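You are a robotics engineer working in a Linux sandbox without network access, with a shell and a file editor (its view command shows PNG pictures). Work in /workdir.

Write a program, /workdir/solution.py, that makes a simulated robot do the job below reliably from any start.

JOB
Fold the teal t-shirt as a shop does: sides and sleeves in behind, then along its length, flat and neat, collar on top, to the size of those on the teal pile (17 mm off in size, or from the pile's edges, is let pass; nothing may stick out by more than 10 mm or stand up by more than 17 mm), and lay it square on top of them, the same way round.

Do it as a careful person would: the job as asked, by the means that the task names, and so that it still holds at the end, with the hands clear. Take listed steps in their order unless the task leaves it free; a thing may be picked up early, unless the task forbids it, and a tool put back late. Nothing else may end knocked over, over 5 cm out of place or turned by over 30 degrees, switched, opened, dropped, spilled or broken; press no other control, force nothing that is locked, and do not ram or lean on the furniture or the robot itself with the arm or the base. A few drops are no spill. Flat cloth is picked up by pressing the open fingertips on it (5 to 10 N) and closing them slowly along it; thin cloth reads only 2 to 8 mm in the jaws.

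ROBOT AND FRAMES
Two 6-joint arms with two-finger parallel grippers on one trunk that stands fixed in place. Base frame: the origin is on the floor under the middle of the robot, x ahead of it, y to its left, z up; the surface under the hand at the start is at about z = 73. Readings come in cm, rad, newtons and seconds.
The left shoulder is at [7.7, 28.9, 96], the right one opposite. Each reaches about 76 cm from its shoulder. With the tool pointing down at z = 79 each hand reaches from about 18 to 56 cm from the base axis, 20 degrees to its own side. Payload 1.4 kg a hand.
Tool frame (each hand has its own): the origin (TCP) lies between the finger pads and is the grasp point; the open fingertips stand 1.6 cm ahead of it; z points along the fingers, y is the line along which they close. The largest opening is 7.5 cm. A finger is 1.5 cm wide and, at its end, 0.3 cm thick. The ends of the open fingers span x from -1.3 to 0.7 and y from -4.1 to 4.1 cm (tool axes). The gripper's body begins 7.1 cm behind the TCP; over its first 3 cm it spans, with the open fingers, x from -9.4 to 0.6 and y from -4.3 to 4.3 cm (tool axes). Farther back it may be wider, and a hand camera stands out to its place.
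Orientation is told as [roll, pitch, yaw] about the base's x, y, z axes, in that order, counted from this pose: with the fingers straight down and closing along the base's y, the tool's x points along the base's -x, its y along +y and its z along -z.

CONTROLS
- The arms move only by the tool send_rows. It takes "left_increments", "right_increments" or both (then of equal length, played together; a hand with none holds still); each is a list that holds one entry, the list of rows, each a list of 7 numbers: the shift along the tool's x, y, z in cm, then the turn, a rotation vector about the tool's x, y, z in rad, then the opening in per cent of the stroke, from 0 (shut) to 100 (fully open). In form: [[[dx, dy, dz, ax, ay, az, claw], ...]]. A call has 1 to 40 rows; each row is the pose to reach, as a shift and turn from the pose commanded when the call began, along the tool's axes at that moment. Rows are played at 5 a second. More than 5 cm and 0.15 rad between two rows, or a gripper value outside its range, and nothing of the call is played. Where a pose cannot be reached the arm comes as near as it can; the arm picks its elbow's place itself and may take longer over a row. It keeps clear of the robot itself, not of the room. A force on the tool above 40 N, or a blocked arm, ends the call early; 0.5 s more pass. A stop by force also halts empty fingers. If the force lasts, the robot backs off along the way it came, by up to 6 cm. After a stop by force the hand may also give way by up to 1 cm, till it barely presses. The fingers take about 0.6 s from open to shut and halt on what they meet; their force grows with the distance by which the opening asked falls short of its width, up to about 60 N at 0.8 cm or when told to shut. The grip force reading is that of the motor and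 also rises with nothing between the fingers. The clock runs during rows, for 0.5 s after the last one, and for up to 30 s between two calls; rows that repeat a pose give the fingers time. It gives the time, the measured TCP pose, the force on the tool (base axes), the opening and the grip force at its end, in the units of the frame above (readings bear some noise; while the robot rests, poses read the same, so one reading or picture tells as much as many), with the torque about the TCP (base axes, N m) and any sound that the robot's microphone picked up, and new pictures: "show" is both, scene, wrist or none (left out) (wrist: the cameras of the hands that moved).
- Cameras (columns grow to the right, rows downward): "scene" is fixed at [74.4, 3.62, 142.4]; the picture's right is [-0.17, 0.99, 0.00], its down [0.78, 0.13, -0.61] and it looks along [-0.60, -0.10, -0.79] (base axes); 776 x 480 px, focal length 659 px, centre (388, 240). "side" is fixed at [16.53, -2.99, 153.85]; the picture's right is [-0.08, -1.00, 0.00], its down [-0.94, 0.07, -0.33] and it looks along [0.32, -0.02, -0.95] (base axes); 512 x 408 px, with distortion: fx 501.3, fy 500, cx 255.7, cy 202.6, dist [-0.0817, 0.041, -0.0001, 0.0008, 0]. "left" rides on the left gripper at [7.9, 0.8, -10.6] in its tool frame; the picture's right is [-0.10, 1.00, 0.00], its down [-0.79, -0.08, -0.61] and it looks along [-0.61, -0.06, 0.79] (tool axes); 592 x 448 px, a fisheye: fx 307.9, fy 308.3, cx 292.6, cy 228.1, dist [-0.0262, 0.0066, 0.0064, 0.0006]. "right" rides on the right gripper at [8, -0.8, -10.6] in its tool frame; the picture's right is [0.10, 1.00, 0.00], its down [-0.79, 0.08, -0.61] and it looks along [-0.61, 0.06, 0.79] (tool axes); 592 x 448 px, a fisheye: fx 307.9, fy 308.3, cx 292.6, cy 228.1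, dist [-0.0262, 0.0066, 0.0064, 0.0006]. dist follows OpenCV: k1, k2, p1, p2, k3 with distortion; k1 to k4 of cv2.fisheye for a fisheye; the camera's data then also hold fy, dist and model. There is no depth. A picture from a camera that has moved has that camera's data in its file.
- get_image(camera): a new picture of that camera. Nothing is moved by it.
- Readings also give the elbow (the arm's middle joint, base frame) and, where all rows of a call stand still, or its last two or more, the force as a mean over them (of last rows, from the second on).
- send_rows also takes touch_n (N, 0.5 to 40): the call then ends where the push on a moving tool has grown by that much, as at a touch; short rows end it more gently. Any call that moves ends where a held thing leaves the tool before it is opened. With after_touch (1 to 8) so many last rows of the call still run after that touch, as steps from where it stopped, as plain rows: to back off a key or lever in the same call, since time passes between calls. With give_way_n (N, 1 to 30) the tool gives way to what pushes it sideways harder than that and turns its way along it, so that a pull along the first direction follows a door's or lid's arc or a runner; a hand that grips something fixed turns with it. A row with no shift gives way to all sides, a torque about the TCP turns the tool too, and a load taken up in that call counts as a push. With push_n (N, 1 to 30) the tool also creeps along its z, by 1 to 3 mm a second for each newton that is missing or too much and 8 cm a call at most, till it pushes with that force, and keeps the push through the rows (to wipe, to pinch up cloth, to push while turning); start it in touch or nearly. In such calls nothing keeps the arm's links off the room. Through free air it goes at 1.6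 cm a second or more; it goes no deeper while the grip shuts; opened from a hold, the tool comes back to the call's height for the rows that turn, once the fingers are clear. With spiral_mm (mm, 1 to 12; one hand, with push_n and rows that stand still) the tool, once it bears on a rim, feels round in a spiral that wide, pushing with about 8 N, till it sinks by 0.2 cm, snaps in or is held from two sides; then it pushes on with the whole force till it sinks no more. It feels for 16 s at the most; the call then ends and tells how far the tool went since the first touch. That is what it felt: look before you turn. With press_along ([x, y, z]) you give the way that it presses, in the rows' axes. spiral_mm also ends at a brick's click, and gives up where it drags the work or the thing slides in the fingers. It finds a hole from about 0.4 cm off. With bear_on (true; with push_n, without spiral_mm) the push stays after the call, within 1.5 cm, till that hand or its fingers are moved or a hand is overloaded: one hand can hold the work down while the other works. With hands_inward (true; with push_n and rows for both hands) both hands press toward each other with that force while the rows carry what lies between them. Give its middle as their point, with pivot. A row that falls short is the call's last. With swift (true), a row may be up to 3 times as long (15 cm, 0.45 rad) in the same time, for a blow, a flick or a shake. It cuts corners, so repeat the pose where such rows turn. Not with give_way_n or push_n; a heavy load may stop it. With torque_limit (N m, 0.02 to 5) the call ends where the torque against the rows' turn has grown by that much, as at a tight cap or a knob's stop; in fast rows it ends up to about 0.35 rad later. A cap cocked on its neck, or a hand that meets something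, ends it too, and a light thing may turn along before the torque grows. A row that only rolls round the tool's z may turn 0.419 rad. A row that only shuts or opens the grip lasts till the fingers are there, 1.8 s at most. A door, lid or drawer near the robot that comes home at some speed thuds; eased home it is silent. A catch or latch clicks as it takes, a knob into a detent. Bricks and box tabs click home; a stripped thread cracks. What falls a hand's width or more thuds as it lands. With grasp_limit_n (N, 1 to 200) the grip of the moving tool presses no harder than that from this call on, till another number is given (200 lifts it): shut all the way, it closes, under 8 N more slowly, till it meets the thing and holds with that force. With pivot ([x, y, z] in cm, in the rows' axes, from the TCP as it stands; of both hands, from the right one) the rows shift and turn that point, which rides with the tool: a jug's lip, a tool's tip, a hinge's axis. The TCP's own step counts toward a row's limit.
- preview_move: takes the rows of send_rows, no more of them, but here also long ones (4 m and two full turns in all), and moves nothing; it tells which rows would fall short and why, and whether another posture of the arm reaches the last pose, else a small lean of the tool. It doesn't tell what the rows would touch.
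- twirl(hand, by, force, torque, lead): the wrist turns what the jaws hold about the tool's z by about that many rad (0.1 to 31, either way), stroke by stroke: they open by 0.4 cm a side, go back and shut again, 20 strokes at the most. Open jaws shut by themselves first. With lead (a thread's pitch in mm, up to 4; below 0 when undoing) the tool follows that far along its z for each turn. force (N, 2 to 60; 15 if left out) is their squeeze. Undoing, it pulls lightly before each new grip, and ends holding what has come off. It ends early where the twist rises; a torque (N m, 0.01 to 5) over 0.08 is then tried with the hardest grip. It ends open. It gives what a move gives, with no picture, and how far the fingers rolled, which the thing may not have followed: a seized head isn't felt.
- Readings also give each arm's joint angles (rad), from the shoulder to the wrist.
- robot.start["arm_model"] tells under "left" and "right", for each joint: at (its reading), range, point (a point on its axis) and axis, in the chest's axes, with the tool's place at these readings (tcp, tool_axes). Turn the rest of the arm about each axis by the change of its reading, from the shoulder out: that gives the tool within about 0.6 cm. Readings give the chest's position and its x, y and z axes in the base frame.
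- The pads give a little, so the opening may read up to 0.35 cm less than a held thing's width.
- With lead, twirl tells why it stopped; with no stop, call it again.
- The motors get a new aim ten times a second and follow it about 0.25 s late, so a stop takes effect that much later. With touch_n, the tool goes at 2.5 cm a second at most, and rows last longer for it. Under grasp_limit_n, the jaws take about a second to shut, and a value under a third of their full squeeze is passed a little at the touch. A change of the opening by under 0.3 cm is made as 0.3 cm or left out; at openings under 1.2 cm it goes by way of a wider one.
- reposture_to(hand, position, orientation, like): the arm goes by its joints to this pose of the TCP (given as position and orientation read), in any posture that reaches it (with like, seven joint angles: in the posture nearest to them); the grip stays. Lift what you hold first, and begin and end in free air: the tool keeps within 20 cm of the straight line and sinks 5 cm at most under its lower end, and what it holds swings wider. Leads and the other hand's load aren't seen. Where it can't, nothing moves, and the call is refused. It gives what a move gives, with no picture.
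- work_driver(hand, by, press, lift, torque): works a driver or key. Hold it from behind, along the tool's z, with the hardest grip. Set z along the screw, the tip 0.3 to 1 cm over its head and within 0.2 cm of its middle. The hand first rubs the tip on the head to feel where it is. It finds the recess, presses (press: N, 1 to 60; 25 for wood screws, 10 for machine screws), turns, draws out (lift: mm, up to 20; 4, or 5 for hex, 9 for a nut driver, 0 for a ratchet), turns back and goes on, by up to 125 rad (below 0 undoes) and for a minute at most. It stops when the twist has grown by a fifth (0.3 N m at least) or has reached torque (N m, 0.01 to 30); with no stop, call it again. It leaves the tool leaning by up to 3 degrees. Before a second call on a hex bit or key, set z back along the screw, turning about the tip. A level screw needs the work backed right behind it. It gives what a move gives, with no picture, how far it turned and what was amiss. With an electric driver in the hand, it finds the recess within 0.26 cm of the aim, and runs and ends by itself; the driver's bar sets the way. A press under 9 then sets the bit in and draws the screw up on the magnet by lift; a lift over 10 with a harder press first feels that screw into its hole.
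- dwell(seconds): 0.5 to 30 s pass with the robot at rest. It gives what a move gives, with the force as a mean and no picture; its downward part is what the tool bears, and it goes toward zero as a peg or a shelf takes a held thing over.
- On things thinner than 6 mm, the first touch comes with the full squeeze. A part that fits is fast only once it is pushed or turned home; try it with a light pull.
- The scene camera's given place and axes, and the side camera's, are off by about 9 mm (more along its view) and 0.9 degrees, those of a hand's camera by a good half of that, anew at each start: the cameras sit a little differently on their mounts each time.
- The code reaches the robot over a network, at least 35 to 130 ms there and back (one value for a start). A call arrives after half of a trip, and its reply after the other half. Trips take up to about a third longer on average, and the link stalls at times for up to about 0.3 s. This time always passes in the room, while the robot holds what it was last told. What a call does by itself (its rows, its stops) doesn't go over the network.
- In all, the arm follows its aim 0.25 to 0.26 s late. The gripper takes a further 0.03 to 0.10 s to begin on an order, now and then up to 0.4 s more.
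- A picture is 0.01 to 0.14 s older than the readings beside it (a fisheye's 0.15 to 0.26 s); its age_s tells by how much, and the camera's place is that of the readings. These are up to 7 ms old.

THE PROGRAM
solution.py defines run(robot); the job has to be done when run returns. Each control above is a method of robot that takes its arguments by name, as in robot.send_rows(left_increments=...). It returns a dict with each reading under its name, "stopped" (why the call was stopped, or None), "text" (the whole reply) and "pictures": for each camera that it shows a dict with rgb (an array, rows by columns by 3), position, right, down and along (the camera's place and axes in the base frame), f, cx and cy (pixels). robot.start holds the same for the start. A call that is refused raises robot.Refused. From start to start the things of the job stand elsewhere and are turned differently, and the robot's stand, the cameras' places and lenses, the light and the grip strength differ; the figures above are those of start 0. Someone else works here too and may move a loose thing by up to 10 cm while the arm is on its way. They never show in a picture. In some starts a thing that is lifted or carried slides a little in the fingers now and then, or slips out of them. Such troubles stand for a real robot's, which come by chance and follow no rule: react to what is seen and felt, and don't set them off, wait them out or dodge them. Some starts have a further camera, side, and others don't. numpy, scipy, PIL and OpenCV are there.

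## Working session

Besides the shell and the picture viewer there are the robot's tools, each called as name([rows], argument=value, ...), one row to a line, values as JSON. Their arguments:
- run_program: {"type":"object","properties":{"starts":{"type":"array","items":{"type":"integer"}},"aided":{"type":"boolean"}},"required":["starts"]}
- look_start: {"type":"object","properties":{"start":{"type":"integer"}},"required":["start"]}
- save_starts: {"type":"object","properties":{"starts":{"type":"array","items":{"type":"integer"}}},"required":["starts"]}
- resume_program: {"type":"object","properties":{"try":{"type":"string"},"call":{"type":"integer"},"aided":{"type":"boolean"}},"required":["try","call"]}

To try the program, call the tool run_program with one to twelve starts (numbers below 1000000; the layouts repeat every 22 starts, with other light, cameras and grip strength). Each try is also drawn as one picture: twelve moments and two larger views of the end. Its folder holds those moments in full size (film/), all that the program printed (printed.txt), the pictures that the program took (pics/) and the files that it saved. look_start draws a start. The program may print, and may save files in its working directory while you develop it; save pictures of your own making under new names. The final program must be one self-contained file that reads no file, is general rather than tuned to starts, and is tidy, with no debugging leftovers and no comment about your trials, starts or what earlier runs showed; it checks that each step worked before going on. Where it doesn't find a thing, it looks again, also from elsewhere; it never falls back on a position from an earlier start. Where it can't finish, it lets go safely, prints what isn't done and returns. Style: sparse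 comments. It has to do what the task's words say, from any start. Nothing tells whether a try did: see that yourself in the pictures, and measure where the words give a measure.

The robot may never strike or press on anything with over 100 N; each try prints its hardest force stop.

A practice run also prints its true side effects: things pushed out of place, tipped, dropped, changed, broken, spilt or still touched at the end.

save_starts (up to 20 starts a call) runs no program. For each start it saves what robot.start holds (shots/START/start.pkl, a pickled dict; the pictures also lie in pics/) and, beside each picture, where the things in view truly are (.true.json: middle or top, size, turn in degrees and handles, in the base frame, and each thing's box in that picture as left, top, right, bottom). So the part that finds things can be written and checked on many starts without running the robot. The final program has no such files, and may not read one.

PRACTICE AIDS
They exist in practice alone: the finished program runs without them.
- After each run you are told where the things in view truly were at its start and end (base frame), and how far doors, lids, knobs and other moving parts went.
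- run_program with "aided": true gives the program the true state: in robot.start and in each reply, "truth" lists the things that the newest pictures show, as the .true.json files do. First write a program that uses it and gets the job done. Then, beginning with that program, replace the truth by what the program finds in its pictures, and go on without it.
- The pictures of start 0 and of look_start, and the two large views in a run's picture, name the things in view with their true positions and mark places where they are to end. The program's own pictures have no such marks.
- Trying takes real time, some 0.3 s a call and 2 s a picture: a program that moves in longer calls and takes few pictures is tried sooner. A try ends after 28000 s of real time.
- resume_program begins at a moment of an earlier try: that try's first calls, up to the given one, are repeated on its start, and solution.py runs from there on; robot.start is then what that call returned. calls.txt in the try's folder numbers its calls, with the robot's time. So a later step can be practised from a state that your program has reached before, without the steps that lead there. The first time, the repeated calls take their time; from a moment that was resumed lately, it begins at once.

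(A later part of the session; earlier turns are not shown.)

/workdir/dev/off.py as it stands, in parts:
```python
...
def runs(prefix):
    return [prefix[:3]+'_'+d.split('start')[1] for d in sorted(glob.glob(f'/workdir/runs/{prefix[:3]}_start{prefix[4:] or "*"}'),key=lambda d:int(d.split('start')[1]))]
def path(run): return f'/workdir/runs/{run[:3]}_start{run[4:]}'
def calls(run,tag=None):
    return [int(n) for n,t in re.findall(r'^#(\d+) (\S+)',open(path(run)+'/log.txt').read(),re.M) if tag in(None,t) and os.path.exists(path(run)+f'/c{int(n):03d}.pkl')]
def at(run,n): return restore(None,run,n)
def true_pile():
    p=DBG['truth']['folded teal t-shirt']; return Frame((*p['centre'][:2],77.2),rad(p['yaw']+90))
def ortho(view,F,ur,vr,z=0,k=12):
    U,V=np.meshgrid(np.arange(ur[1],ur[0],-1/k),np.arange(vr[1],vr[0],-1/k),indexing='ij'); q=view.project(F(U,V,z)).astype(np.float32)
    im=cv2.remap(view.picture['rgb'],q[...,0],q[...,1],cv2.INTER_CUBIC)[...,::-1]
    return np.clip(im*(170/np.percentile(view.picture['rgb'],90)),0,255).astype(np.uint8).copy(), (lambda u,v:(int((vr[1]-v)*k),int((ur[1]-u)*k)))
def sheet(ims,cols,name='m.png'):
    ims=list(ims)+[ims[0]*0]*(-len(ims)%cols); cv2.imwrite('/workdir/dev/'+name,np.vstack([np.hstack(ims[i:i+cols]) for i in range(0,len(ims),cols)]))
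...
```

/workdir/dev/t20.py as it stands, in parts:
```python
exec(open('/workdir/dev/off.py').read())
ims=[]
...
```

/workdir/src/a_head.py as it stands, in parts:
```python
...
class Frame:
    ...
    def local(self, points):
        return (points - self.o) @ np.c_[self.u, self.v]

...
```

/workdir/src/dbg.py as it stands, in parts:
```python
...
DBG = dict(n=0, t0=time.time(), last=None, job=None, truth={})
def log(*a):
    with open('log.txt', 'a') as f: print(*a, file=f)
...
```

View /workdir/dev/m.png

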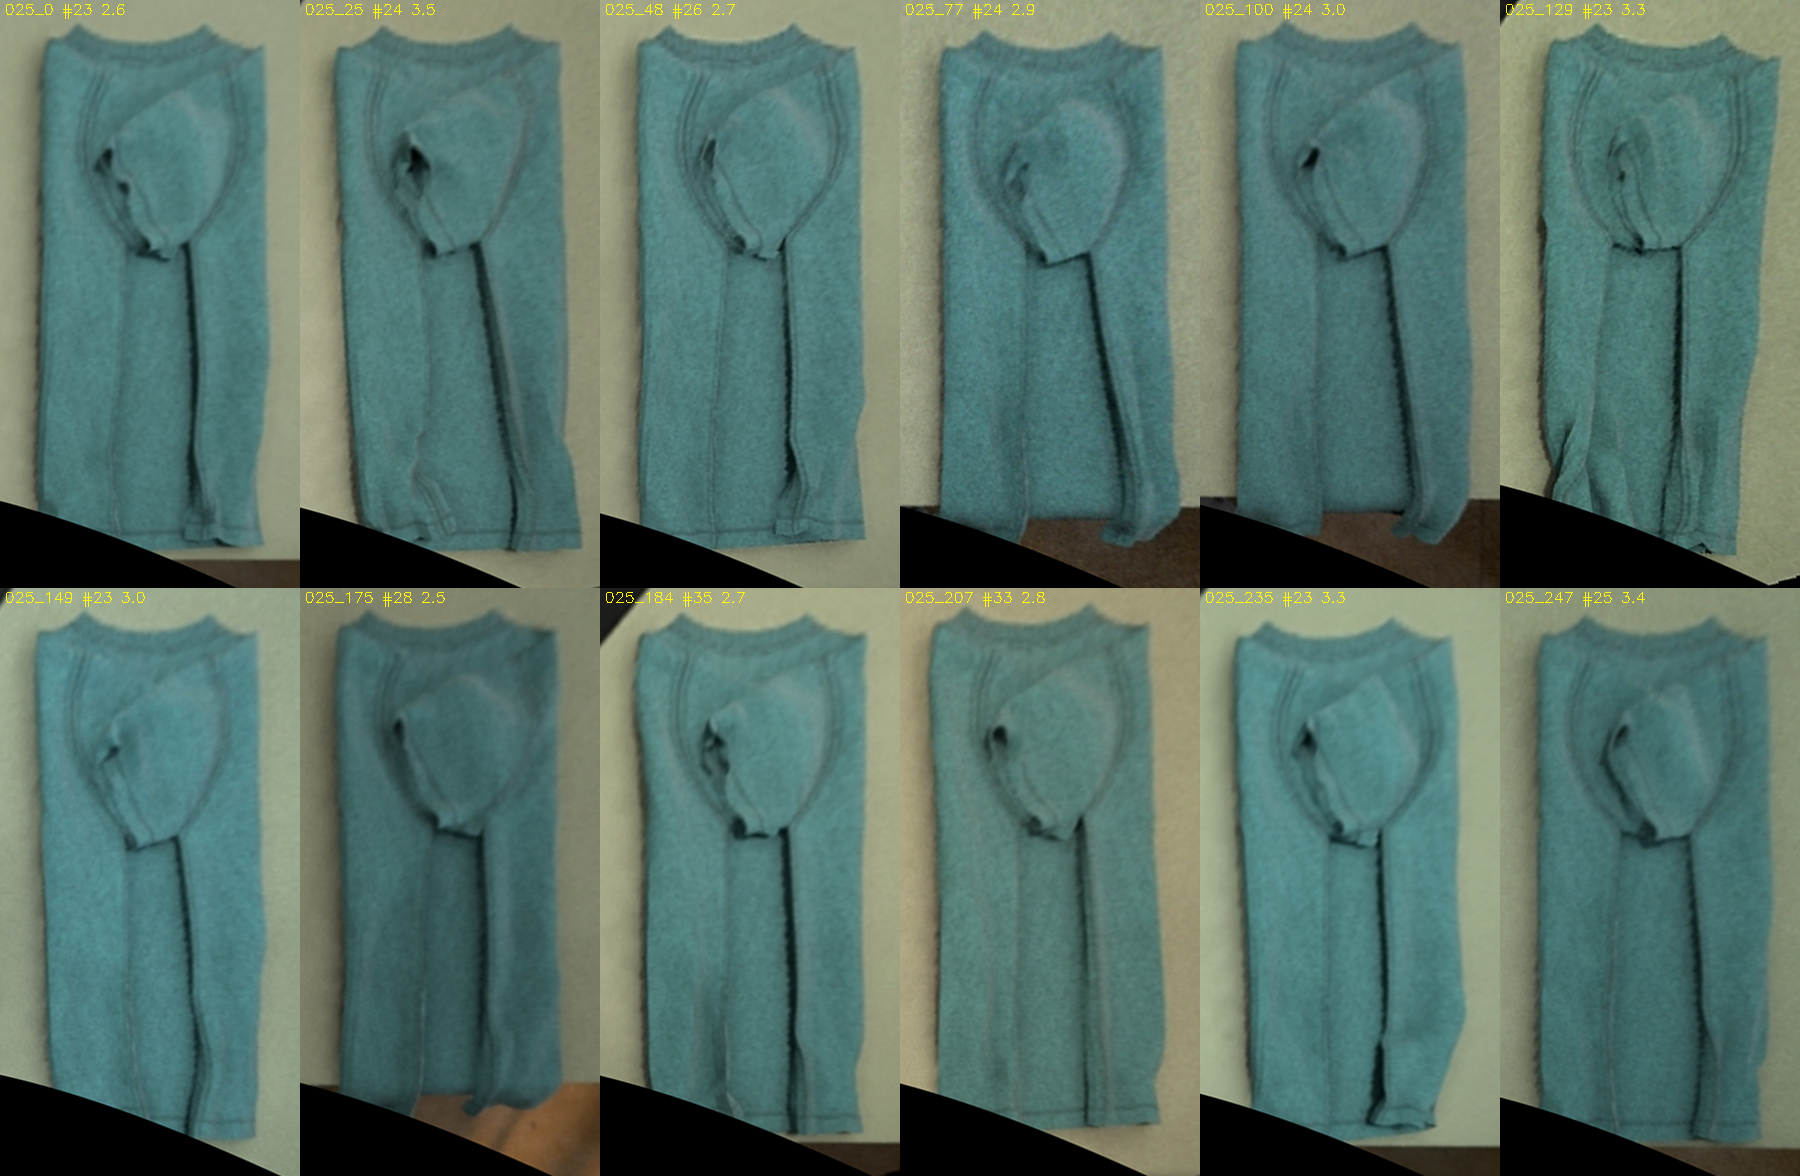

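run_program(starts=[0,25,48,77,100,129,149,175,184,207,235,247], aided=true)

```text
start 0: the program ran to its end; ended at 197 s after 58 calls; force stops 0; side effects: none; picture: runs/026_start0/film.png
truly, at the start (base frame, cm): teal t-shirt middle [48.6, -5.9, 73.2], its own corners (two of the hem, then the upper outer ends) [[23.1, -18.7, 73.2], [28.3, 14.2, 73.2], [63.9, 17.2, 73.3], [56.0, -32.6, 73.3]], the middle of its top edge [68.6, -9.1, 73.2], 100% lying open; folded teal t-shirt middle [43.7, 36.8, 76.1], turned -108.0 degrees; folded teal t-shirt middle [44.3, 35.9, 74.0], turned -111.0 degrees
truly, at the end (base frame, cm): teal t-shirt middle [42.0, 36.8, 78.1], its own corners (two of the hem, then the upper outer ends) [[50.6, 37.8, 77.9], [48.0, 29.1, 78.1], [43.2, 34.4, 77.6], [44.8, 37.1, 77.7]], the middle of its top edge [53.0, 34.6, 77.4], 29% lying open; folded teal t-shirt middle [44.7, 39.6, 76.1], turned -114.0 degrees; folded teal t-shirt middle [44.5, 36.9, 74.0], turned -113.0 degrees

start 25: the program ran to its end; ended at 172 s after 54 calls; force stops 0; side effects: none; picture: runs/026_start25/film.png
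truly, at the start (base frame, cm): teal t-shirt middle [46.7, -8.5, 73.2], its own corners (two of the hem, then the upper outer ends) [[31.1, -32.4, 73.2], [19.0, -1.4, 73.2], [48.2, 19.2, 73.3], [66.5, -27.8, 73.3]], the middle of its top edge [65.6, -1.1, 73.2], 100% lying open; folded teal t-shirt middle [32.0, 32.0, 76.1], turned -82.0 degrees; folded teal t-shirt middle [33.3, 31.8, 74.0], turned -85.0 degrees
truly, at the end (base frame, cm): teal t-shirt middle [32.1, 26.7, 77.6], its own corners (two of the hem, then the upper outer ends) [[39.2, 22.7, 74.3], [36.3, 15.9, 74.3], [34.3, 18.4, 75.3], [33.8, 29.1, 77.5]], the middle of its top edge [39.3, 31.1, 77.3], 29% lying open; folded teal t-shirt middle [32.0, 34.1, 76.1], turned -90.0 degrees; folded teal t-shirt middle [33.2, 32.4, 74.0], turned -88.0 degrees
error

start 48: the program ran to its end; ended at 217 s after 69 calls; force stops 0; side effects: none; picture: runs/026_start48/film.png
truly, at the start (base frame, cm): teal t-shirt middle [43.4, 9.3, 73.2], its own corners (two of the hem, then the upper outer ends) [[17.3, -2.2, 73.2], [24.2, 30.3, 73.2], [59.8, 31.6, 73.3], [49.4, -17.8, 73.3]], the middle of its top edge [63.2, 5.1, 73.2], 100% lying open; folded teal t-shirt middle [40.1, 60.3, 76.1], turned -72.0 degrees; folded teal t-shirt middle [41.4, 60.3, 74.0], turned -75.0 degrees
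truly, at the end (base frame, cm): teal t-shirt middle [38.5, 55.6, 77.0], its own corners (two of the hem, then the upper outer ends) [[47.4, 52.2, 74.0], [44.9, 44.6, 74.5], [39.8, 49.8, 74.3], [41.4, 60.0, 77.3]], the middle of its top edge [48.2, 60.6, 77.5], 32% lying open; folded teal t-shirt middle [39.5, 62.5, 76.1], turned -81.0 degrees; folded teal t-shirt middle [41.0, 61.4, 74.0], turned -79.0 degrees

start 77: the program ran to its end; ended at 216 s after 67 calls; force stops 0; side effects: none; picture: runs/026_start77/film.png
truly, at the start (base frame, cm): teal t-shirt middle [51.4, -2.6, 73.2], its own corners (two of the hem, then the upper outer ends) [[30.0, -21.4, 73.2], [26.8, 11.7, 73.2], [60.4, 23.6, 73.3], [65.3, -26.7, 73.3]], the middle of its top edge [71.6, -0.7, 73.2], 100% lying open
truly, at the end (base frame, cm): teal t-shirt middle [52.4, 45.4, 78.2], its own corners (two of the hem, then the upper outer ends) [[56.1, 48.2, 77.3], [61.2, 44.9, 78.1], [53.7, 44.8, 77.6], [54.2, 47.3, 78.7]], the middle of its top edge [60.5, 47.3, 77.3], 28% lying open; folded teal t-shirt middle [53.0, 48.7, 76.1], turned -82.0 degrees; folded teal t-shirt middle [54.4, 47.0, 74.0], turned -79.0 degrees

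start 100: the program ran to its end; ended at 208 s after 58 calls; force stops 0; side effects: none; picture: runs/026_start100/film.png
truly, at the start (base frame, cm): teal t-shirt middle [53.3, 9.3, 73.2], its own corners (two of the hem, then the upper outer ends) [[29.0, -5.6, 73.2], [31.5, 27.6, 73.2], [66.7, 33.6, 73.3], [62.9, -16.8, 73.3]], the middle of its top edge [73.5, 7.7, 73.2], 100% lying open; folded teal t-shirt middle [50.8, 46.6, 76.1], turned -71.0 degrees; folded teal t-shirt middle [52.1, 46.5, 74.0], turned -73.0 degrees
truly, at the end (base frame, cm): teal t-shirt middle [50.1, 45.6, 78.1], its own corners (two of the hem, then the upper outer ends) [[54.9, 56.1, 78.1], [59.5, 43.1, 78.0], [54.5, 35.8, 76.3], [48.9, 49.6, 77.6]], the middle of its top edge [60.3, 51.3, 77.3], 31% lying open; folded teal t-shirt middle [50.1, 48.5, 76.1], turned -74.0 degrees; folded teal t-shirt middle [51.8, 47.2, 74.0], turned -74.0 degrees

start 129: the program ran to its end; ended at 201 s after 63 calls; force stops 0; side effects: none; picture: runs/026_start129/film.png
truly, at the start (base frame, cm): teal t-shirt middle [43.3, -3.4, 73.2], its own corners (two of the hem, then the upper outer ends) [[17.4, -15.3, 73.2], [23.7, 17.3, 73.2], [59.4, 19.2, 73.3], [49.8, -30.4, 73.3]], the middle of its top edge [63.2, -7.3, 73.2], 100% lying open; folded teal t-shirt middle [34.0, 49.2, 76.1], turned -59.0 degrees; folded teal t-shirt middle [35.2, 48.7, 74.0], turned -62.0 degrees
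truly, at the end (base frame, cm): teal t-shirt middle [34.6, 43.9, 77.0], its own corners (two of the hem, then the upper outer ends) [[44.2, 42.9, 75.1], [41.8, 32.1, 75.4], [36.8, 34.7, 74.3], [35.8, 47.6, 77.6]], the middle of its top edge [42.7, 53.2, 77.5], 32% lying open; folded teal t-shirt middle [32.8, 51.4, 76.1], turned -67.0 degrees; folded teal t-shirt middle [34.7, 49.3, 74.0], turned -64.0 degrees

start 149: the program ran to its end; ended at 188 s after 61 calls; force stops 0; side effects: none; picture: runs/026_start149/film.png
truly, at the start (base frame, cm): teal t-shirt middle [46.2, 11.1, 73.2], its own corners (two of the hem, then the upper outer ends) [[26.1, -9.1, 73.2], [20.6, 23.7, 73.2], [53.4, 37.9, 73.3], [61.7, -11.9, 73.3]], the middle of its top edge [66.2, 14.4, 73.2], 100% lying open; folded teal t-shirt middle [41.5, 55.5, 76.1], turned -111.0 degrees; folded teal t-shirt middle [42.1, 54.8, 74.0], turned -114.0 degrees
truly, at the end (base frame, cm): teal t-shirt middle [40.3, 54.8, 78.0], its own corners (two of the hem, then the upper outer ends) [[49.5, 55.0, 78.2], [45.3, 47.5, 78.0], [44.1, 53.5, 77.7], [39.8, 58.6, 77.6]], the middle of its top edge [50.9, 49.2, 77.3], 30% lying open; folded teal t-shirt middle [42.5, 57.7, 76.1], turned -114.0 degrees; folded teal t-shirt middle [42.2, 55.3, 74.0], turned -115.0 degrees

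start 175: the program ran to its end; ended at 207 s after 62 calls; force stops 0; side effects: none; picture: runs/026_start175/film.png
truly, at the start (base frame, cm): teal t-shirt middle [51.2, -4.0, 73.2], its own corners (two of the hem, then the upper outer ends) [[29.2, -22.1, 73.2], [27.0, 11.2, 73.2], [61.0, 22.0, 73.3], [64.3, -28.4, 73.3]], the middle of its top edge [71.4, -2.7, 73.2], 100% lying open; folded teal t-shirt middle [45.2, 46.9, 76.1], turned -111.0 degrees; folded teal t-shirt middle [45.8, 46.2, 74.0], turned -113.0 degrees
truly, at the end (base frame, cm): teal t-shirt middle [41.7, 42.5, 76.8], its own corners (two of the hem, then the upper outer ends) [[45.3, 30.7, 75.7], [38.9, 28.2, 74.4], [36.6, 35.4, 74.0], [47.4, 50.2, 77.3]], the middle of its top edge [53.2, 42.5, 77.3], 36% lying open; folded teal t-shirt middle [45.8, 48.3, 76.1], turned -116.0 degrees; folded teal t-shirt middle [45.9, 46.7, 74.0], turned -115.0 degrees

start 184: the program ran to its end; ended at 206 s after 62 calls; force stops 0; side effects: none; picture: runs/026_start184/film.png
truly, at the start (base frame, cm): teal t-shirt middle [47.6, -15.5, 73.2], its own corners (two of the hem, then the upper outer ends) [[24.6, -32.3, 73.2], [24.3, 1.0, 73.2], [58.9, 9.8, 73.3], [59.3, -40.6, 73.3]], the middle of its top edge [67.9, -15.4, 73.2], 100% lying open; folded teal t-shirt middle [38.9, 30.3, 76.1], turned -83.0 degrees; folded teal t-shirt middle [40.2, 30.1, 74.0], turned -85.0 degrees
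truly, at the end (base frame, cm): teal t-shirt middle [38.0, 25.1, 77.1], its own corners (two of the hem, then the upper outer ends) [[44.2, 21.2, 73.2], [42.7, 13.8, 74.4], [36.8, 18.8, 73.6], [40.9, 29.7, 77.2]], the middle of its top edge [45.6, 30.7, 77.3], 33% lying open; folded teal t-shirt middle [38.8, 32.0, 76.1], turned -89.0 degrees; folded teal t-shirt middle [40.1, 30.5, 74.0], turned -87.0 degrees

start 207: the program ran to its end; ended at 211 s after 61 calls; force stops 0; side effects: none; picture: runs/026_start207/film.png
truly, at the start (base frame, cm): teal t-shirt middle [47.3, 10.7, 73.2], its own corners (two of the hem, then the upper outer ends) [[24.4, -6.3, 73.2], [23.9, 27.0, 73.2], [58.4, 36.1, 73.3], [59.2, -14.3, 73.3]], the middle of its top edge [67.6, 11.0, 73.2], 100% lying open; folded teal t-shirt middle [30.8, 44.9, 76.1], turned -85.0 degrees; folded teal t-shirt middle [32.2, 44.5, 74.0], turned -88.0 degrees
truly, at the end (base frame, cm): teal t-shirt middle [27.6, 44.5, 77.9], its own corners (two of the hem, then the upper outer ends) [[35.1, 48.5, 78.2], [35.1, 38.7, 77.8], [27.9, 42.2, 77.7], [27.4, 49.0, 78.1]], the middle of its top edge [40.1, 44.5, 77.5], 30% lying open; folded teal t-shirt middle [30.7, 48.2, 76.1], turned -91.0 degrees; folded teal t-shirt middle [31.9, 45.4, 74.0], turned -90.0 degrees

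start 235: the program ran to its end; ended at 166 s after 50 calls; force stops 0; side effects: none; picture: runs/026_start235/film.png
truly, at the start (base frame, cm): teal t-shirt middle [43.4, -6.4, 73.2], its own corners (two of the hem, then the upper outer ends) [[19.3, -21.6, 73.2], [21.3, 11.6, 73.2], [56.5, 18.0, 73.3], [53.3, -32.3, 73.3]], the middle of its top edge [63.7, -7.7, 73.2], 100% lying open
truly, at the end (base frame, cm): teal t-shirt middle [48.8, 36.8, 77.5], its own corners (two of the hem, then the upper outer ends) [[56.7, 31.2, 75.0], [53.0, 23.1, 74.5], [48.4, 26.5, 74.3], [53.0, 41.1, 77.2]], the middle of its top edge [57.7, 44.9, 77.3], 32% lying open; folded teal t-shirt middle [49.0, 42.9, 76.1], turned -82.0 degrees; folded teal t-shirt middle [50.3, 42.5, 74.0], turned -84.0 degrees
error

start 247: the program ran to its end; ended at 214 s after 66 calls; force stops 0; side effects: none; picture: runs/026_start247/film.png
truly, at the start (base frame, cm): teal t-shirt middle [51.7, 5.4, 73.2], its own corners (two of the hem, then the upper outer ends) [[29.1, -11.9, 73.2], [28.1, 21.4, 73.2], [62.4, 31.0, 73.3], [63.9, -19.5, 73.3]], the middle of its top edge [72.0, 6.0, 73.2], 100% lying open; folded teal t-shirt middle [46.9, 44.9, 76.1], turned -119.0 degrees; folded teal t-shirt middle [47.2, 44.2, 74.0], turned -122.0 degrees
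truly, at the end (base frame, cm): teal t-shirt middle [42.2, 41.6, 76.8], its own corners (two of the hem, then the upper outer ends) [[43.9, 34.6, 73.7], [36.1, 30.1, 74.3], [36.8, 32.3, 73.6], [46.3, 42.1, 77.3]], the middle of its top edge [53.3, 40.0, 77.3], 34% lying open; folded teal t-shirt middle [48.9, 47.2, 76.1], turned -131.0 degrees; folded teal t-shirt middle [47.7, 45.0, 74.0], turned -127.0 degrees
```

```bash
cd /workdir; for s in 0 25 48 77 100 129 149 175 184 207 235 247; do echo "== $s $(head -1 runs/026_start$s/log.txt | grep -oE "'balance.*")"; grep -E 'SETBACK|PLACED|^REL|Impasse:' runs/026_start$s/log.txt | cut -c1-210; done; sed -n '/FIT bring_beside/,$p' runs/026_start0/log.txt | cut -c1-200 | head -60
```

```text
== 0 'balance': 9.7, 'high': 8.5, 'gap': 4.5, 'look': True}
PLACED tow 0.8 [0.24 0.49] 3.0
REL centre [-1.2, -3.5, 1.2] corners [[-11.3, 4.5, 0.7], [-9.7, -13.7, 0.5], [11.2, -10.9, 0.6], [6.2, 6.9, 0.5]] neck [9.4, -0.5, 0.2] hem [[5.8, 1.0, 0.9], [7.3, -7.8, 0.9]] top 4.9
PLACED spin20 0.8 [ 0.17 -0.03] 2.0
REL centre [-1.2, -3.6, 1.1] corners [[-11.2, 4.5, 0.7], [-9.9, -13.6, 0.4], [10.9, -11.1, 0.7], [6.9, 6.8, 0.5]] neck [9.5, -0.7, 0.1] hem [[6.1, 1.0, 0.8], [7.3, -7.8, 0.9]] top 4.4
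PLACED pat 0.76 [-0.06 -0.28] 0.0
REL centre [-1.3, -3.7, 0.9] corners [[-11.4, 4.4, 0.2], [-10.4, -13.6, -0.5], [10.8, -11.6, 0.2], [8.0, 6.8, 0.7]] neck [9.6, -1.2, 0.2] hem [[6.1, 0.8, 0.7], [7.3, -8.2, 0.9]] top 3.3
== 25 'balance': 9.7, 'high': 7.5, 'gap': 4.5, 'look': True}
    J = Job(robot); J.do(); F = J.final; log('PLACED tow', round(float(F.score), 2), J.pile.local(F.o), np.degrees(F.yaw - J.pile.yaw).round(1)); rel()
<run_path>.Impasse: the shirt does not lie flat on the pile
== 48 'balance': 9.7, 'high': 8.5, 'gap': 4.5, 'look': True}
PLACED tow 0.44 [ 0.83 -0.55] -22.0
REL centre [-1.7, -7.1, 0.2] corners [[-3.7, 7.4, 2.5], [-12.2, -10.5, 1.5], [-0.1, -23.2, -3.0], [11.0, -8.2, -0.2]] neck [7.4, -4.1, 0.1] hem [[6.3, -11.3, -4.0], [3.1, -18.9, -2.6]] top 4.9
PLACED pull -7 2.5 0.46 [1.26 0.03] -23.0
REL centre [-1.6, -6.3, 0.3] corners [[-4.3, 8.1, 1.5], [-12.2, -9.6, 1.8], [-0.6, -22.7, -3.1], [11.1, -7.4, -0.3]] neck [8.2, -2.6, 0.1] hem [[6.1, -11.3, -4.0], [2.8, -18.5, -2.6]] top 4.9
PLACED pat 0.49 [-2.22  3.47] -6.0
REL centre [-2.1, -6.7, -0.2] corners [[-3.3, 8.1, 1.2], [-13.1, -9.8, -0.4], [-0.8, -22.8, -3.1], [8.1, 1.2, 2.0]] neck [8.3, -3.2, 0.3] hem [[6.2, -11.4, -3.2], [2.5, -18.5, -2.7]] top 4.6
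== 77 'balance': 9.3, 'high': 7.5, 'gap': 4.5, 'look': True}
PLACED tow 0.75 [1.6  0.13] 7.0
REL centre [-0.8, -3.3, 1.3] corners [[5.8, 7.4, 0.0], [-10.4, 3.5, 2.0], [-8.4, -14.3, 1.1], [11.7, -10.0, 1.4]] neck [6.7, -3.1, 0.1] hem [[3.0, -0.8, 0.1], [7.5, -5.3, 1.2]] top 4.1
PLACED pull 3 2.5 0.82 [-2.91  0.37] 7.0
REL centre [-0.7, -2.8, 1.2] corners [[7.2, 7.7, 1.4], [-10.4, 3.8, 2.0], [-8.2, -13.8, 1.7], [11.9, -9.2, 1.5]] neck [7.2, -2.2, 0.1] hem [[3.0, -0.8, 0.1], [7.6, -4.6, 0.9]] top 3.8
PLACED pat 0.8 [ 0.42 -0.72] 2.0
REL centre [-1.1, -3.2, 1.0] corners [[7.4, 7.4, 1.3], [-10.4, 4.0, 1.2], [-9.3, -13.6, -1.5], [11.2, -10.3, 1.6]] neck [7.2, -2.4, 0.1] hem [[3.0, -0.9, 0.1], [7.6, -4.9, 0.9]] top 3.4
== 100 'balance': 9.3, 'high': 8.5, 'gap': 4.5, 'look': True}
PLACED tow 0.67 [1.16 2.23] 16.0
REL centre [-0.9, -1.8, 1.3] corners [[6.8, 11.1, 1.2], [-11.1, 5.7, 0.9], [-8.7, -12.3, 1.4], [11.5, -8.3, 1.2]] neck [10.2, 2.0, 0.1] hem [[6.1, 6.4, 0.8], [7.2, -6.3, 0.7]] top 4.7
PLACED spin20 0.68 [1.25 1.87] 15.0
REL centre [-0.8, -1.8, 1.2] corners [[7.3, 11.0, 1.1], [-11.1, 5.8, 0.9], [-8.7, -12.3, 1.6], [11.4, -8.3, 1.5]] neck [10.4, 1.8, 0.1] hem [[6.3, 6.3, 0.9], [7.2, -6.3, 0.7]] top 4.8
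PLACED pat 0.64 [-2.48  0.42] 13.0
REL centre [-0.8, -2.8, 0.9] corners [[8.0, 9.8, 2.2], [-11.1, 5.1, 0.7], [-9.2, -12.6, -0.8], [11.4, -9.7, 1.9]] neck [10.6, -0.1, 0.1] hem [[6.7, 6.0, 0.9], [7.5, -7.8, 0.8]] top 3.1
== 129 'balance': 9.3, 'high': 7.5, 'gap': 4.5, 'look': True}
PLACED tow 0.44 [-0.47  0.26] 29.0
REL centre [-1.0, -7.8, 0.1] corners [[7.4, 2.7, 0.7], [-5.4, 5.8, 1.1], [-9.4, -15.9, -1.7], [0.0, -22.9, -2.9]] neck [9.9, -3.1, 0.3] hem [[7.3, -12.2, -2.0], [1.2, -20.8, -2.1]] top 5.0
PLACED slide 0,2.5 0.48 [-1.91  1.51] -14.0
REL centre [-1.2, -7.4, 0.1] corners [[7.0, 3.5, 0.7], [-5.7, 5.9, 1.2], [-8.3, -17.3, -1.2], [0.1, -22.8, -2.9]] neck [9.8, -2.3, 0.3] hem [[7.4, -12.0, -1.7], [1.2, -20.7, -2.2]] top 5.1
PLACED pat 0.4 [-2.27  1.08] -18.0
REL centre [-1.3, -7.6, -0.2] corners [[-3.6, 6.8, 0.6], [-10.8, -13.2, 0.8], [-0.3, -23.2, -2.9], [11.9, -7.2, -0.3]] neck [9.8, -2.2, 0.3] hem [[7.2, -12.3, -2.1], [0.7, -21.3, -1.8]] top 4.1
== 149 'balance': 10.1, 'high': 8.5, 'gap': 4.5, 'look': True}
PLACED tow 0.73 [ 1.13 -0.51] 1.0
REL centre [-0.8, -3.2, 1.1] corners [[-10.1, 5.0, 2.7], [-9.2, -13.6, 0.6], [11.6, -11.4, 0.2], [8.3, 7.3, 0.6]] neck [10.9, -1.2, 0.1] hem [[7.1, 0.8, 1.0], [7.1, -5.8, 0.7]] top 3.7
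PLACED pull -7 2.5 0.74 [1.24 0.66] -4.0
REL centre [-0.7, -2.3, 1.2] corners [[-9.7, 6.6, 1.5], [-10.1, -11.8, 1.8], [10.9, -11.5, 0.7], [9.3, 7.4, 0.8]] neck [11.2, -1.1, 0.1] hem [[7.3, 1.0, 1.0], [6.9, -5.8, 0.7]] top 4.3
PLACED pat 0.74 [ 0.15 -1.8 ] -9.0
REL centre [-0.8, -3.5, 0.8] corners [[-9.7, 5.6, 2.1], [-11.3, -11.5, -1.3], [9.6, -14.2, -1.0], [9.8, 5.6, 0.8]] neck [11.1, -4.3, 0.1] hem [[7.5, 0.4, 1.0], [6.7, -8.2, 0.8]] top 3.7
== 175 'balance': 10.1, 'high': 7.5, 'gap': 4.5, 'look': True}
PLACED tow 0.46 [-0.91 -0.85] 21.0
REL centre [-1.1, -7.2, -0.2] corners [[-0.2, 10.4, 0.2], [-9.1, -15.9, -2.2], [-1.0, -25.1, -4.0], [9.6, 3.1, 0.3]] neck [9.3, -2.5, 0.1] hem [[7.5, -16.8, -1.7], [2.8, -21.3, -2.8]] top 5.0
PLACED pull 3 2.5 0.43 [-1.84  0.64] -14.0
REL centre [-1.0, -6.7, -0.1] corners [[-0.6, 10.6, 1.0], [-9.1, -15.6, -2.1], [-1.2, -24.7, -4.0], [9.9, 4.5, 0.3]] neck [9.6, -1.1, 0.1] hem [[8.2, -15.6, -1.7], [2.6, -21.1, -2.8]] top 4.6
PLACED pat 0.44 [-1.82 -0.3 ] 3.0
REL centre [-1.1, -7.0, -0.4] corners [[-0.3, 10.6, -0.1], [-10.3, -13.7, -2.0], [-1.2, -24.7, -4.0], [9.9, 3.6, 0.3]] neck [9.2, -2.0, 0.1] hem [[7.3, -16.0, -1.5], [2.6, -21.1, -2.8]] top 4.5
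== 184 'balance': 10.1, 'high': 8.5, 'gap': 4.5, 'look': True}
PLACED tow 0.5 [1.98 1.03] 13.0
REL centre [-0.8, -6.7, 0.4] corners [[-5.0, 6.6, 1.7], [-8.2, -16.5, -2.3], [-0.3, -23.7, -3.0], [6.2, 9.1, 0.0]] neck [6.7, -1.1, 0.1] hem [[5.3, -10.9, -3.9], [3.7, -18.1, -2.8]] top 5.8
PLACED spin20 0.51 [2.25 0.73] 13.0
REL centre [-0.7, -6.7, 0.3] corners [[-4.2, 6.7, 1.5], [-7.7, -17.1, -3.0], [-0.3, -23.7, -3.0], [7.5, 8.8, 0.1]] neck [6.7, -1.3, 0.1] hem [[5.3, -10.9, -4.0], [3.7, -18.1, -2.8]] top 5.4
PLACED pat 0.48 [ 1.71 -0.09] 8.0
REL centre [-0.9, -6.9, -0.1] corners [[-1.7, 8.3, 0.8], [-9.8, -15.1, -1.8], [-0.5, -23.8, -3.0], [7.5, 8.9, 0.1]] neck [6.8, -1.4, 0.1] hem [[5.2, -10.9, -4.0], [3.6, -18.3, -2.8]] top 4.3
== 207 'balance': 9.7, 'high': 7.5, 'gap': 4.5, 'look': True}
PLACED tow 0.71 [-1.3  -0.84] -9.0
REL centre [-3.0, -4.1, 0.7] corners [[7.1, 5.0, 0.1], [-12.2, 4.8, 1.2], [-12.8, -13.2, -2.0], [9.6, -11.9, -0.6]] neck [9.5, -3.9, 0.3] hem [[4.4, 0.1, 1.1], [4.6, -9.7, 0.5]] top 4.0
PLACED slide 0,2.5 0.7 [-1.4  -0.53] -9.0
REL centre [-3.0, -3.8, 0.8] corners [[7.1, 5.2, 0.1], [-12.4, 4.9, 1.0], [-12.7, -13.2, -1.7], [9.7, -11.6, 0.0]] neck [9.5, -3.5, 0.3] hem [[4.4, 0.4, 1.1], [4.6, -9.4, 0.6]] top 3.9
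PLACED pat 0.71 [-1.61 -0.35] -9.0
REL centre [-3.0, -3.8, 0.7] corners [[7.1, 5.3, 0.1], [-12.9, 4.6, 0.1], [-12.7, -13.1, -2.1], [9.7, -11.6, 0.0]] neck [9.5, -3.5, 0.3] hem [[4.4, 0.4, 1.0], [4.6, -9.4, 0.6]] top 2.9
== 235 'balance': 9.7, 'high': 8.5, 'gap': 4.5, 'look': True}
    J = Job(robot); J.do(); F = J.final; log('PLACED tow', round(float(F.score), 2), J.pile.local(F.o), np.degrees(F.yaw - J.pile.yaw).round(1)); rel()
<run_path>.Impasse: the shirt does not lie flat on the pile
== 247 'balance': 9.7, 'high': 7.5, 'gap': 4.5, 'look': True}
PLACED tow 0.43 [-2.21  2.54] -14.0
REL centre [-1.5, -9.1, -0.2] corners [[-4.5, 5.0, 1.9], [-10.4, -16.7, -1.6], [-2.4, -25.4, -4.0], [11.6, -7.1, -0.7]] neck [7.0, -4.7, 0.1] hem [[4.6, -12.9, -3.3], [1.7, -21.3, -2.9]] top 5.1
PLACED pull 3 2.5 0.42 [-0.95  0.25] 18.0
REL centre [-1.4, -8.6, -0.3] corners [[-2.3, 6.9, 0.9], [-10.5, -16.7, -1.8], [-2.5, -25.3, -4.0], [6.4, 7.1, 0.3]] neck [7.9, -2.4, 0.1] hem [[4.5, -12.8, -3.4], [1.6, -21.3, -2.9]] top 5.1
PLACED pat 0.42 [-2.    2.58] -13.0
REL centre [-1.4, -8.6, -0.4] corners [[-2.6, 6.8, 0.6], [-10.5, -16.7, -1.9], [-2.5, -25.3, -4.0], [6.3, 7.1, 0.3]] neck [8.0, -2.5, 0.1] hem [[4.5, -12.8, -3.5], [1.6, -21.3, -2.9]] top 5.0
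  FIT bring_beside packet [ 4.51 21.51 73.  ] -13.8 cpu 0.03
      view [0.17 0.04 0.06] [-0.1 -0.5  0.4] agree 0.93
      view [-0.17 -0.04 -0.1 ] [ 0.6 -0.5 -0.6] agree 0.95
      du [-1.1 -0.4  0.   0.2  0.1  0.1 -0.  -0.1 -0.  -0.  -0.1  0.6  0.  -0.7]
      dv [ 0.  -1.  -0.5 -0.4  0.1 -0.  -0.   0.  -0.   0.   0.1 -1.1 -1.4 -0.8]
      neck err [0.13 0.04] corners [[40.0, 3.3], [39.5, -4.6], [33.3, -2.1], [33.0, 0.9]]
#43 tow t=148.4 real=1076  
    l [35.43 21.8  77.51] err [-0.69  0.32 -0.49] [ 0.9  1.1 -0.3] F [-0.1, -1.6, 2.2] w 4.5 g 0.1
#44 pinch t=151.8 real=1123  
    l [35.73 21.87 73.36] err [-0.39  0.39 -0.21] [0.3 0.8 0.4] F [1.7, -0.4, 11.3] w 4.52 g 0.4
#45 pinch t=154.2 real=1173  
    l [35.3  19.93 73.49] err [-0.29  0.64  0.27] [-0.   1.   0.7] F [4.1, 4.2, 17.4] w 1.31 g 5.4
#46 pinch t=155.6 real=1207  
    l [35.1  19.41 74.23] err [-0.5   0.11  0.01] [-0.1  1.   0.2] F [2.2, 1.2, -2.4] w 0.59 g 10.0
#47 tow t=161.1 real=1298  
    l [43.91 45.6  79.14] err [-0.04  0.07  0.14] [0.1 0.4 0.6] F [-7.5, -7.2, 0.9] w 0.57 g 9.9
#48 tow t=168.9 real=1380  
    l [44.19 46.4  87.69] err [-0.06 -0.08 -0.31] [0.1 0.3 0.3] F [7.8, 8.4, -0.5] w 2.53 g 0.1
#49 hover t=170.7 real=1384  
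    l [38.08 38.76 97.31] err [ 0.14 -0.21  0.11] [-0.3 -0.3 -0.2] F [7.9, 2.4, 1.7] w 0.0 g 46.6
    T [[50.4, 38.2, 78.1], [48.2, 29.5, 78.1], [43.4, 34.4, 77.6], [44.8, 37.3, 77.8]] [53.1, 35.3, 77.4] top 82.1
PLACED tow 0.8 [0.24 0.49] 3.0
REL centre [-1.2, -3.5, 1.2] corners [[-11.3, 4.5, 0.7], [-9.7, -13.7, 0.5], [11.2, -10.9, 0.6], [6.2, 6.9, 0.5]] neck [9.4, -0.5, 0.2] hem [[5.8, 1.0, 0.9], [7.3, -7.8, 0.9]] top 4.9
#50 hover t=172.5 real=1388  
    l [40.04 29.78 89.66] err [ 0.06 -0.14 -0.25] [-0.1  0.3 -0.1] F [-9.3, 1.2, -3.0] w 0.0 g 45.9
    T [[50.4, 38.2, 78.1], [48.2, 29.5, 78.1], [43.4, 34.4, 77.6], [44.8, 37.3, 77.8]] [53.1, 35.3, 77.4] top 82.1
#51 slide t=174.3 real=1389  
    l [43.11 37.88 81.48] err [-0.91  0.35 -0.32] [0.4 1.9 0.5] F [-0.8, -0.3, 3.1] w 7.35 g 0.1
    r [ 31.75 -30.08  94.74] err [-0.25 -0.08 -0.26] [-0.3  0.2  0. ] F [-5.3, 0.4, -4.7] w 0.0 g 45.6
#52 slide t=177.7 real=1442  
    l [43.24 38.12 77.81] err [-0.78  0.58  0.01] [1.  1.3 2.1] F [4.8, 2.2, 4.6] w 7.35 g 0.0
#53 slide t=178.9 real=1459  
    l [44.47 37.84 83.92] err [0.44 0.31 0.12] [ 0.5 -1.1  0.2] F [1.3, 0.6, -2.9] w 7.35 g 0.0
#54 hover t=180.7 real=1464  
    l [37.64 38.9  97.35] err [-0.3  -0.07  0.15] [ 0.5 -0.   0.1] F [0.8, -1.0, -2.8] w 0.0 g 40.2
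    T [[50.7, 38.0, 78.0], [48.2, 29.5, 78.1], [43.2, 34.4, 77.6], [44.8, 37.1, 77.7]] [53.1, 35.1, 77.3] top 81.6
PLACED spin20 0.8 [ 0.17 -0.03] 2.0
REL centre [-1.2, -3.6, 1.1] corners [[-11.2, 4.5, 0.7], [-9.9, -13.6, 0.4], [10.9, -11.1, 0.7], [6.9, 6.8, 0.5]] neck [9.5, -0.7, 0.1] hem [[6.1, 1.0, 0.8], [7.3, -7.8, 0.9]] top 4.4
#55 pat t=182.4 real=1466  
    l [49.58 43.26 84.09] err [-0.05  0.25 -0.11] [ 0.1 -0.2  0.2] F [-12.7, -3.5, -2.2] w 0.0 g 41.0
#56 pat t=191.1 real=1548  
    l [36.58 31.16 79.93] err [-0.44 -0.23 -0.27] [-0.1  1.1 -0. ] F [0.2, 1.5, 2.8] w 0.0 g 40.7
#57 pat t=195.4 real=1595  
    l [46.21 28.83 82.09] err [ 0.52 -0.12 -0.11] [-0.1 -1.   0.2] F [1.3, 1.3, -2.1] w 0.0 g 40.7
#58 hover t=197.4 real=1602  
    l [37.71 39.29 97.46] err [-0.23  0.32  0.26] [ 0.6 -0.5  0.6] F [-1.1, -0.1, -2.5] w 0.0 g 40.6
    T [[50.6, 37.8, 77.9], [48.0, 29.1, 78.1], [43.2, 34.4, 77.6], [44.8, 37.1, 77.7]] [53.0, 34.6, 77.4] top 80.5
PLACED pat 0.76 [-0.06 -0.28] 0.0
REL centre [-1.3, -3.7, 0.9] corners [[-11.4, 4.4, 0.2], [-10.4, -13.6, -0.5], [10.8, -11.6, 0.2], [8.0, 6.8, 0.7]] neck [9.6, -1.2, 0.2] hem [[6.1, 0.8, 0.7], [7.3, -8.2, 0.9]] top 3.3
```

```bash
cd /workdir; cat > dev/t21.py <<'E'
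exec(open('/workdir/dev/off.py').read())
ims=[]
for run in runs(sys.argv[1]):
    tw=[int(n) for n in re.findall(r'^#(\d+) tow',open(path(run)+'/log.txt').read(),re.M)]
    if not tw: continue
    hs=calls(run,'hover'); a=[n for n in hs if n<tw[0]][-2]; b=[n for n in hs if n>tw[0]][0]
    J=at(run,a); P0=true_pile(); t=DBG['truth']['teal t-shirt']; c=np.array(t['centre']); s=f"{run} before c {P0.local(c).round(1)} top {t['top_z']-73:.1f}"
    im,f=ortho(J.views[0],P0,(-16,16),(-40,-13),-2,9); cv2.putText(im,run,(4,14),0,0.5,(0,255,255),1); ims.append(im)
    J=at(run,b); P1=true_pile(); t=DBG['truth']['teal t-shirt']; c=np.array(t['centre']); nk=np.array(t['neck'])
    print(s,'after c',P0.local(c).round(1),'yaw',np.degrees(np.arctan2(*(nk-c)[1::-1])-P0.yaw).round(0),'top',round(t['top_z']-77.2,1),'pile',P0.local(P1.o).round(1),np.degrees(P1.yaw-P0.yaw).round(0))
    im,f=ortho(J.views[0],P0,(-16,16),(-22,16),2,9); ims.append(im)
ims=[np.hstack(ims[i:i+2]) for i in range(0,len(ims),2)]
sheet(ims,3)
E
python3 dev/t21.py 026
```

```text
026_0 before c [ -1.  -24.9] top 3.7 after c [-1.5 -0.4] yaw 10.0 top 4.9 pile [0.1 3. ] -6.0
026_25 before c [ -1.6 -24.5] top 4.0 after c [-0.6 -5.3] yaw 23.0 top 5.8 pile [0.3 2.1] -8.0
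026_48 before c [ -2.  -26.4] top 4.3 after c [-2.7 -4.5] yaw 9.0 top 4.9 pile [0.1 2.3] -9.0
026_77 before c [ -1.7 -26. ] top 4.1 after c [-0.9 -1. ] yaw -4.0 top 4.1 pile [0.3 2.2] -6.0
026_100 before c [ -1.8 -25.3] top 4.9 after c [-1.1  0.3] yaw 16.0 top 4.7 pile [-0.  2.] -3.0
026_129 before c [ -2.1 -26.4] top 3.6 after c [-2.  -5.1] yaw 15.0 top 5.0 pile [0.1 2.5] -8.0
026_149 before c [ -1.  -25.7] top 4.3 after c [-0.8 -0.7] yaw 7.0 top 3.7 pile [0.1 2.4] -3.0
026_175 before c [ -1.4 -25.1] top 4.4 after c [-1.6 -5.5] yaw 19.0 top 5.0 pile [0.1 1.5] -5.0
026_184 before c [ -2.5 -25.4] top 3.6 after c [-1.4 -4.9] yaw 31.0 top 5.8 pile [0.1 1.7] -6.0
026_207 before c [ -2.1 -27.1] top 4.4 after c [-3.2 -0.4] yaw -5.0 top 4.0 pile [0.2 3.3] -6.0
026_235 before c [ -1.6 -27. ] top 4.1 after c [-1.1 -5.6] yaw 33.0 top 5.9 pile [0.1 0.4] -1.0
026_247 before c [ -1.5 -25.9] top 3.5 after c [-2.8 -5.5] yaw 15.0 top 5.1 pile [0.6 3.1] -12.0
```

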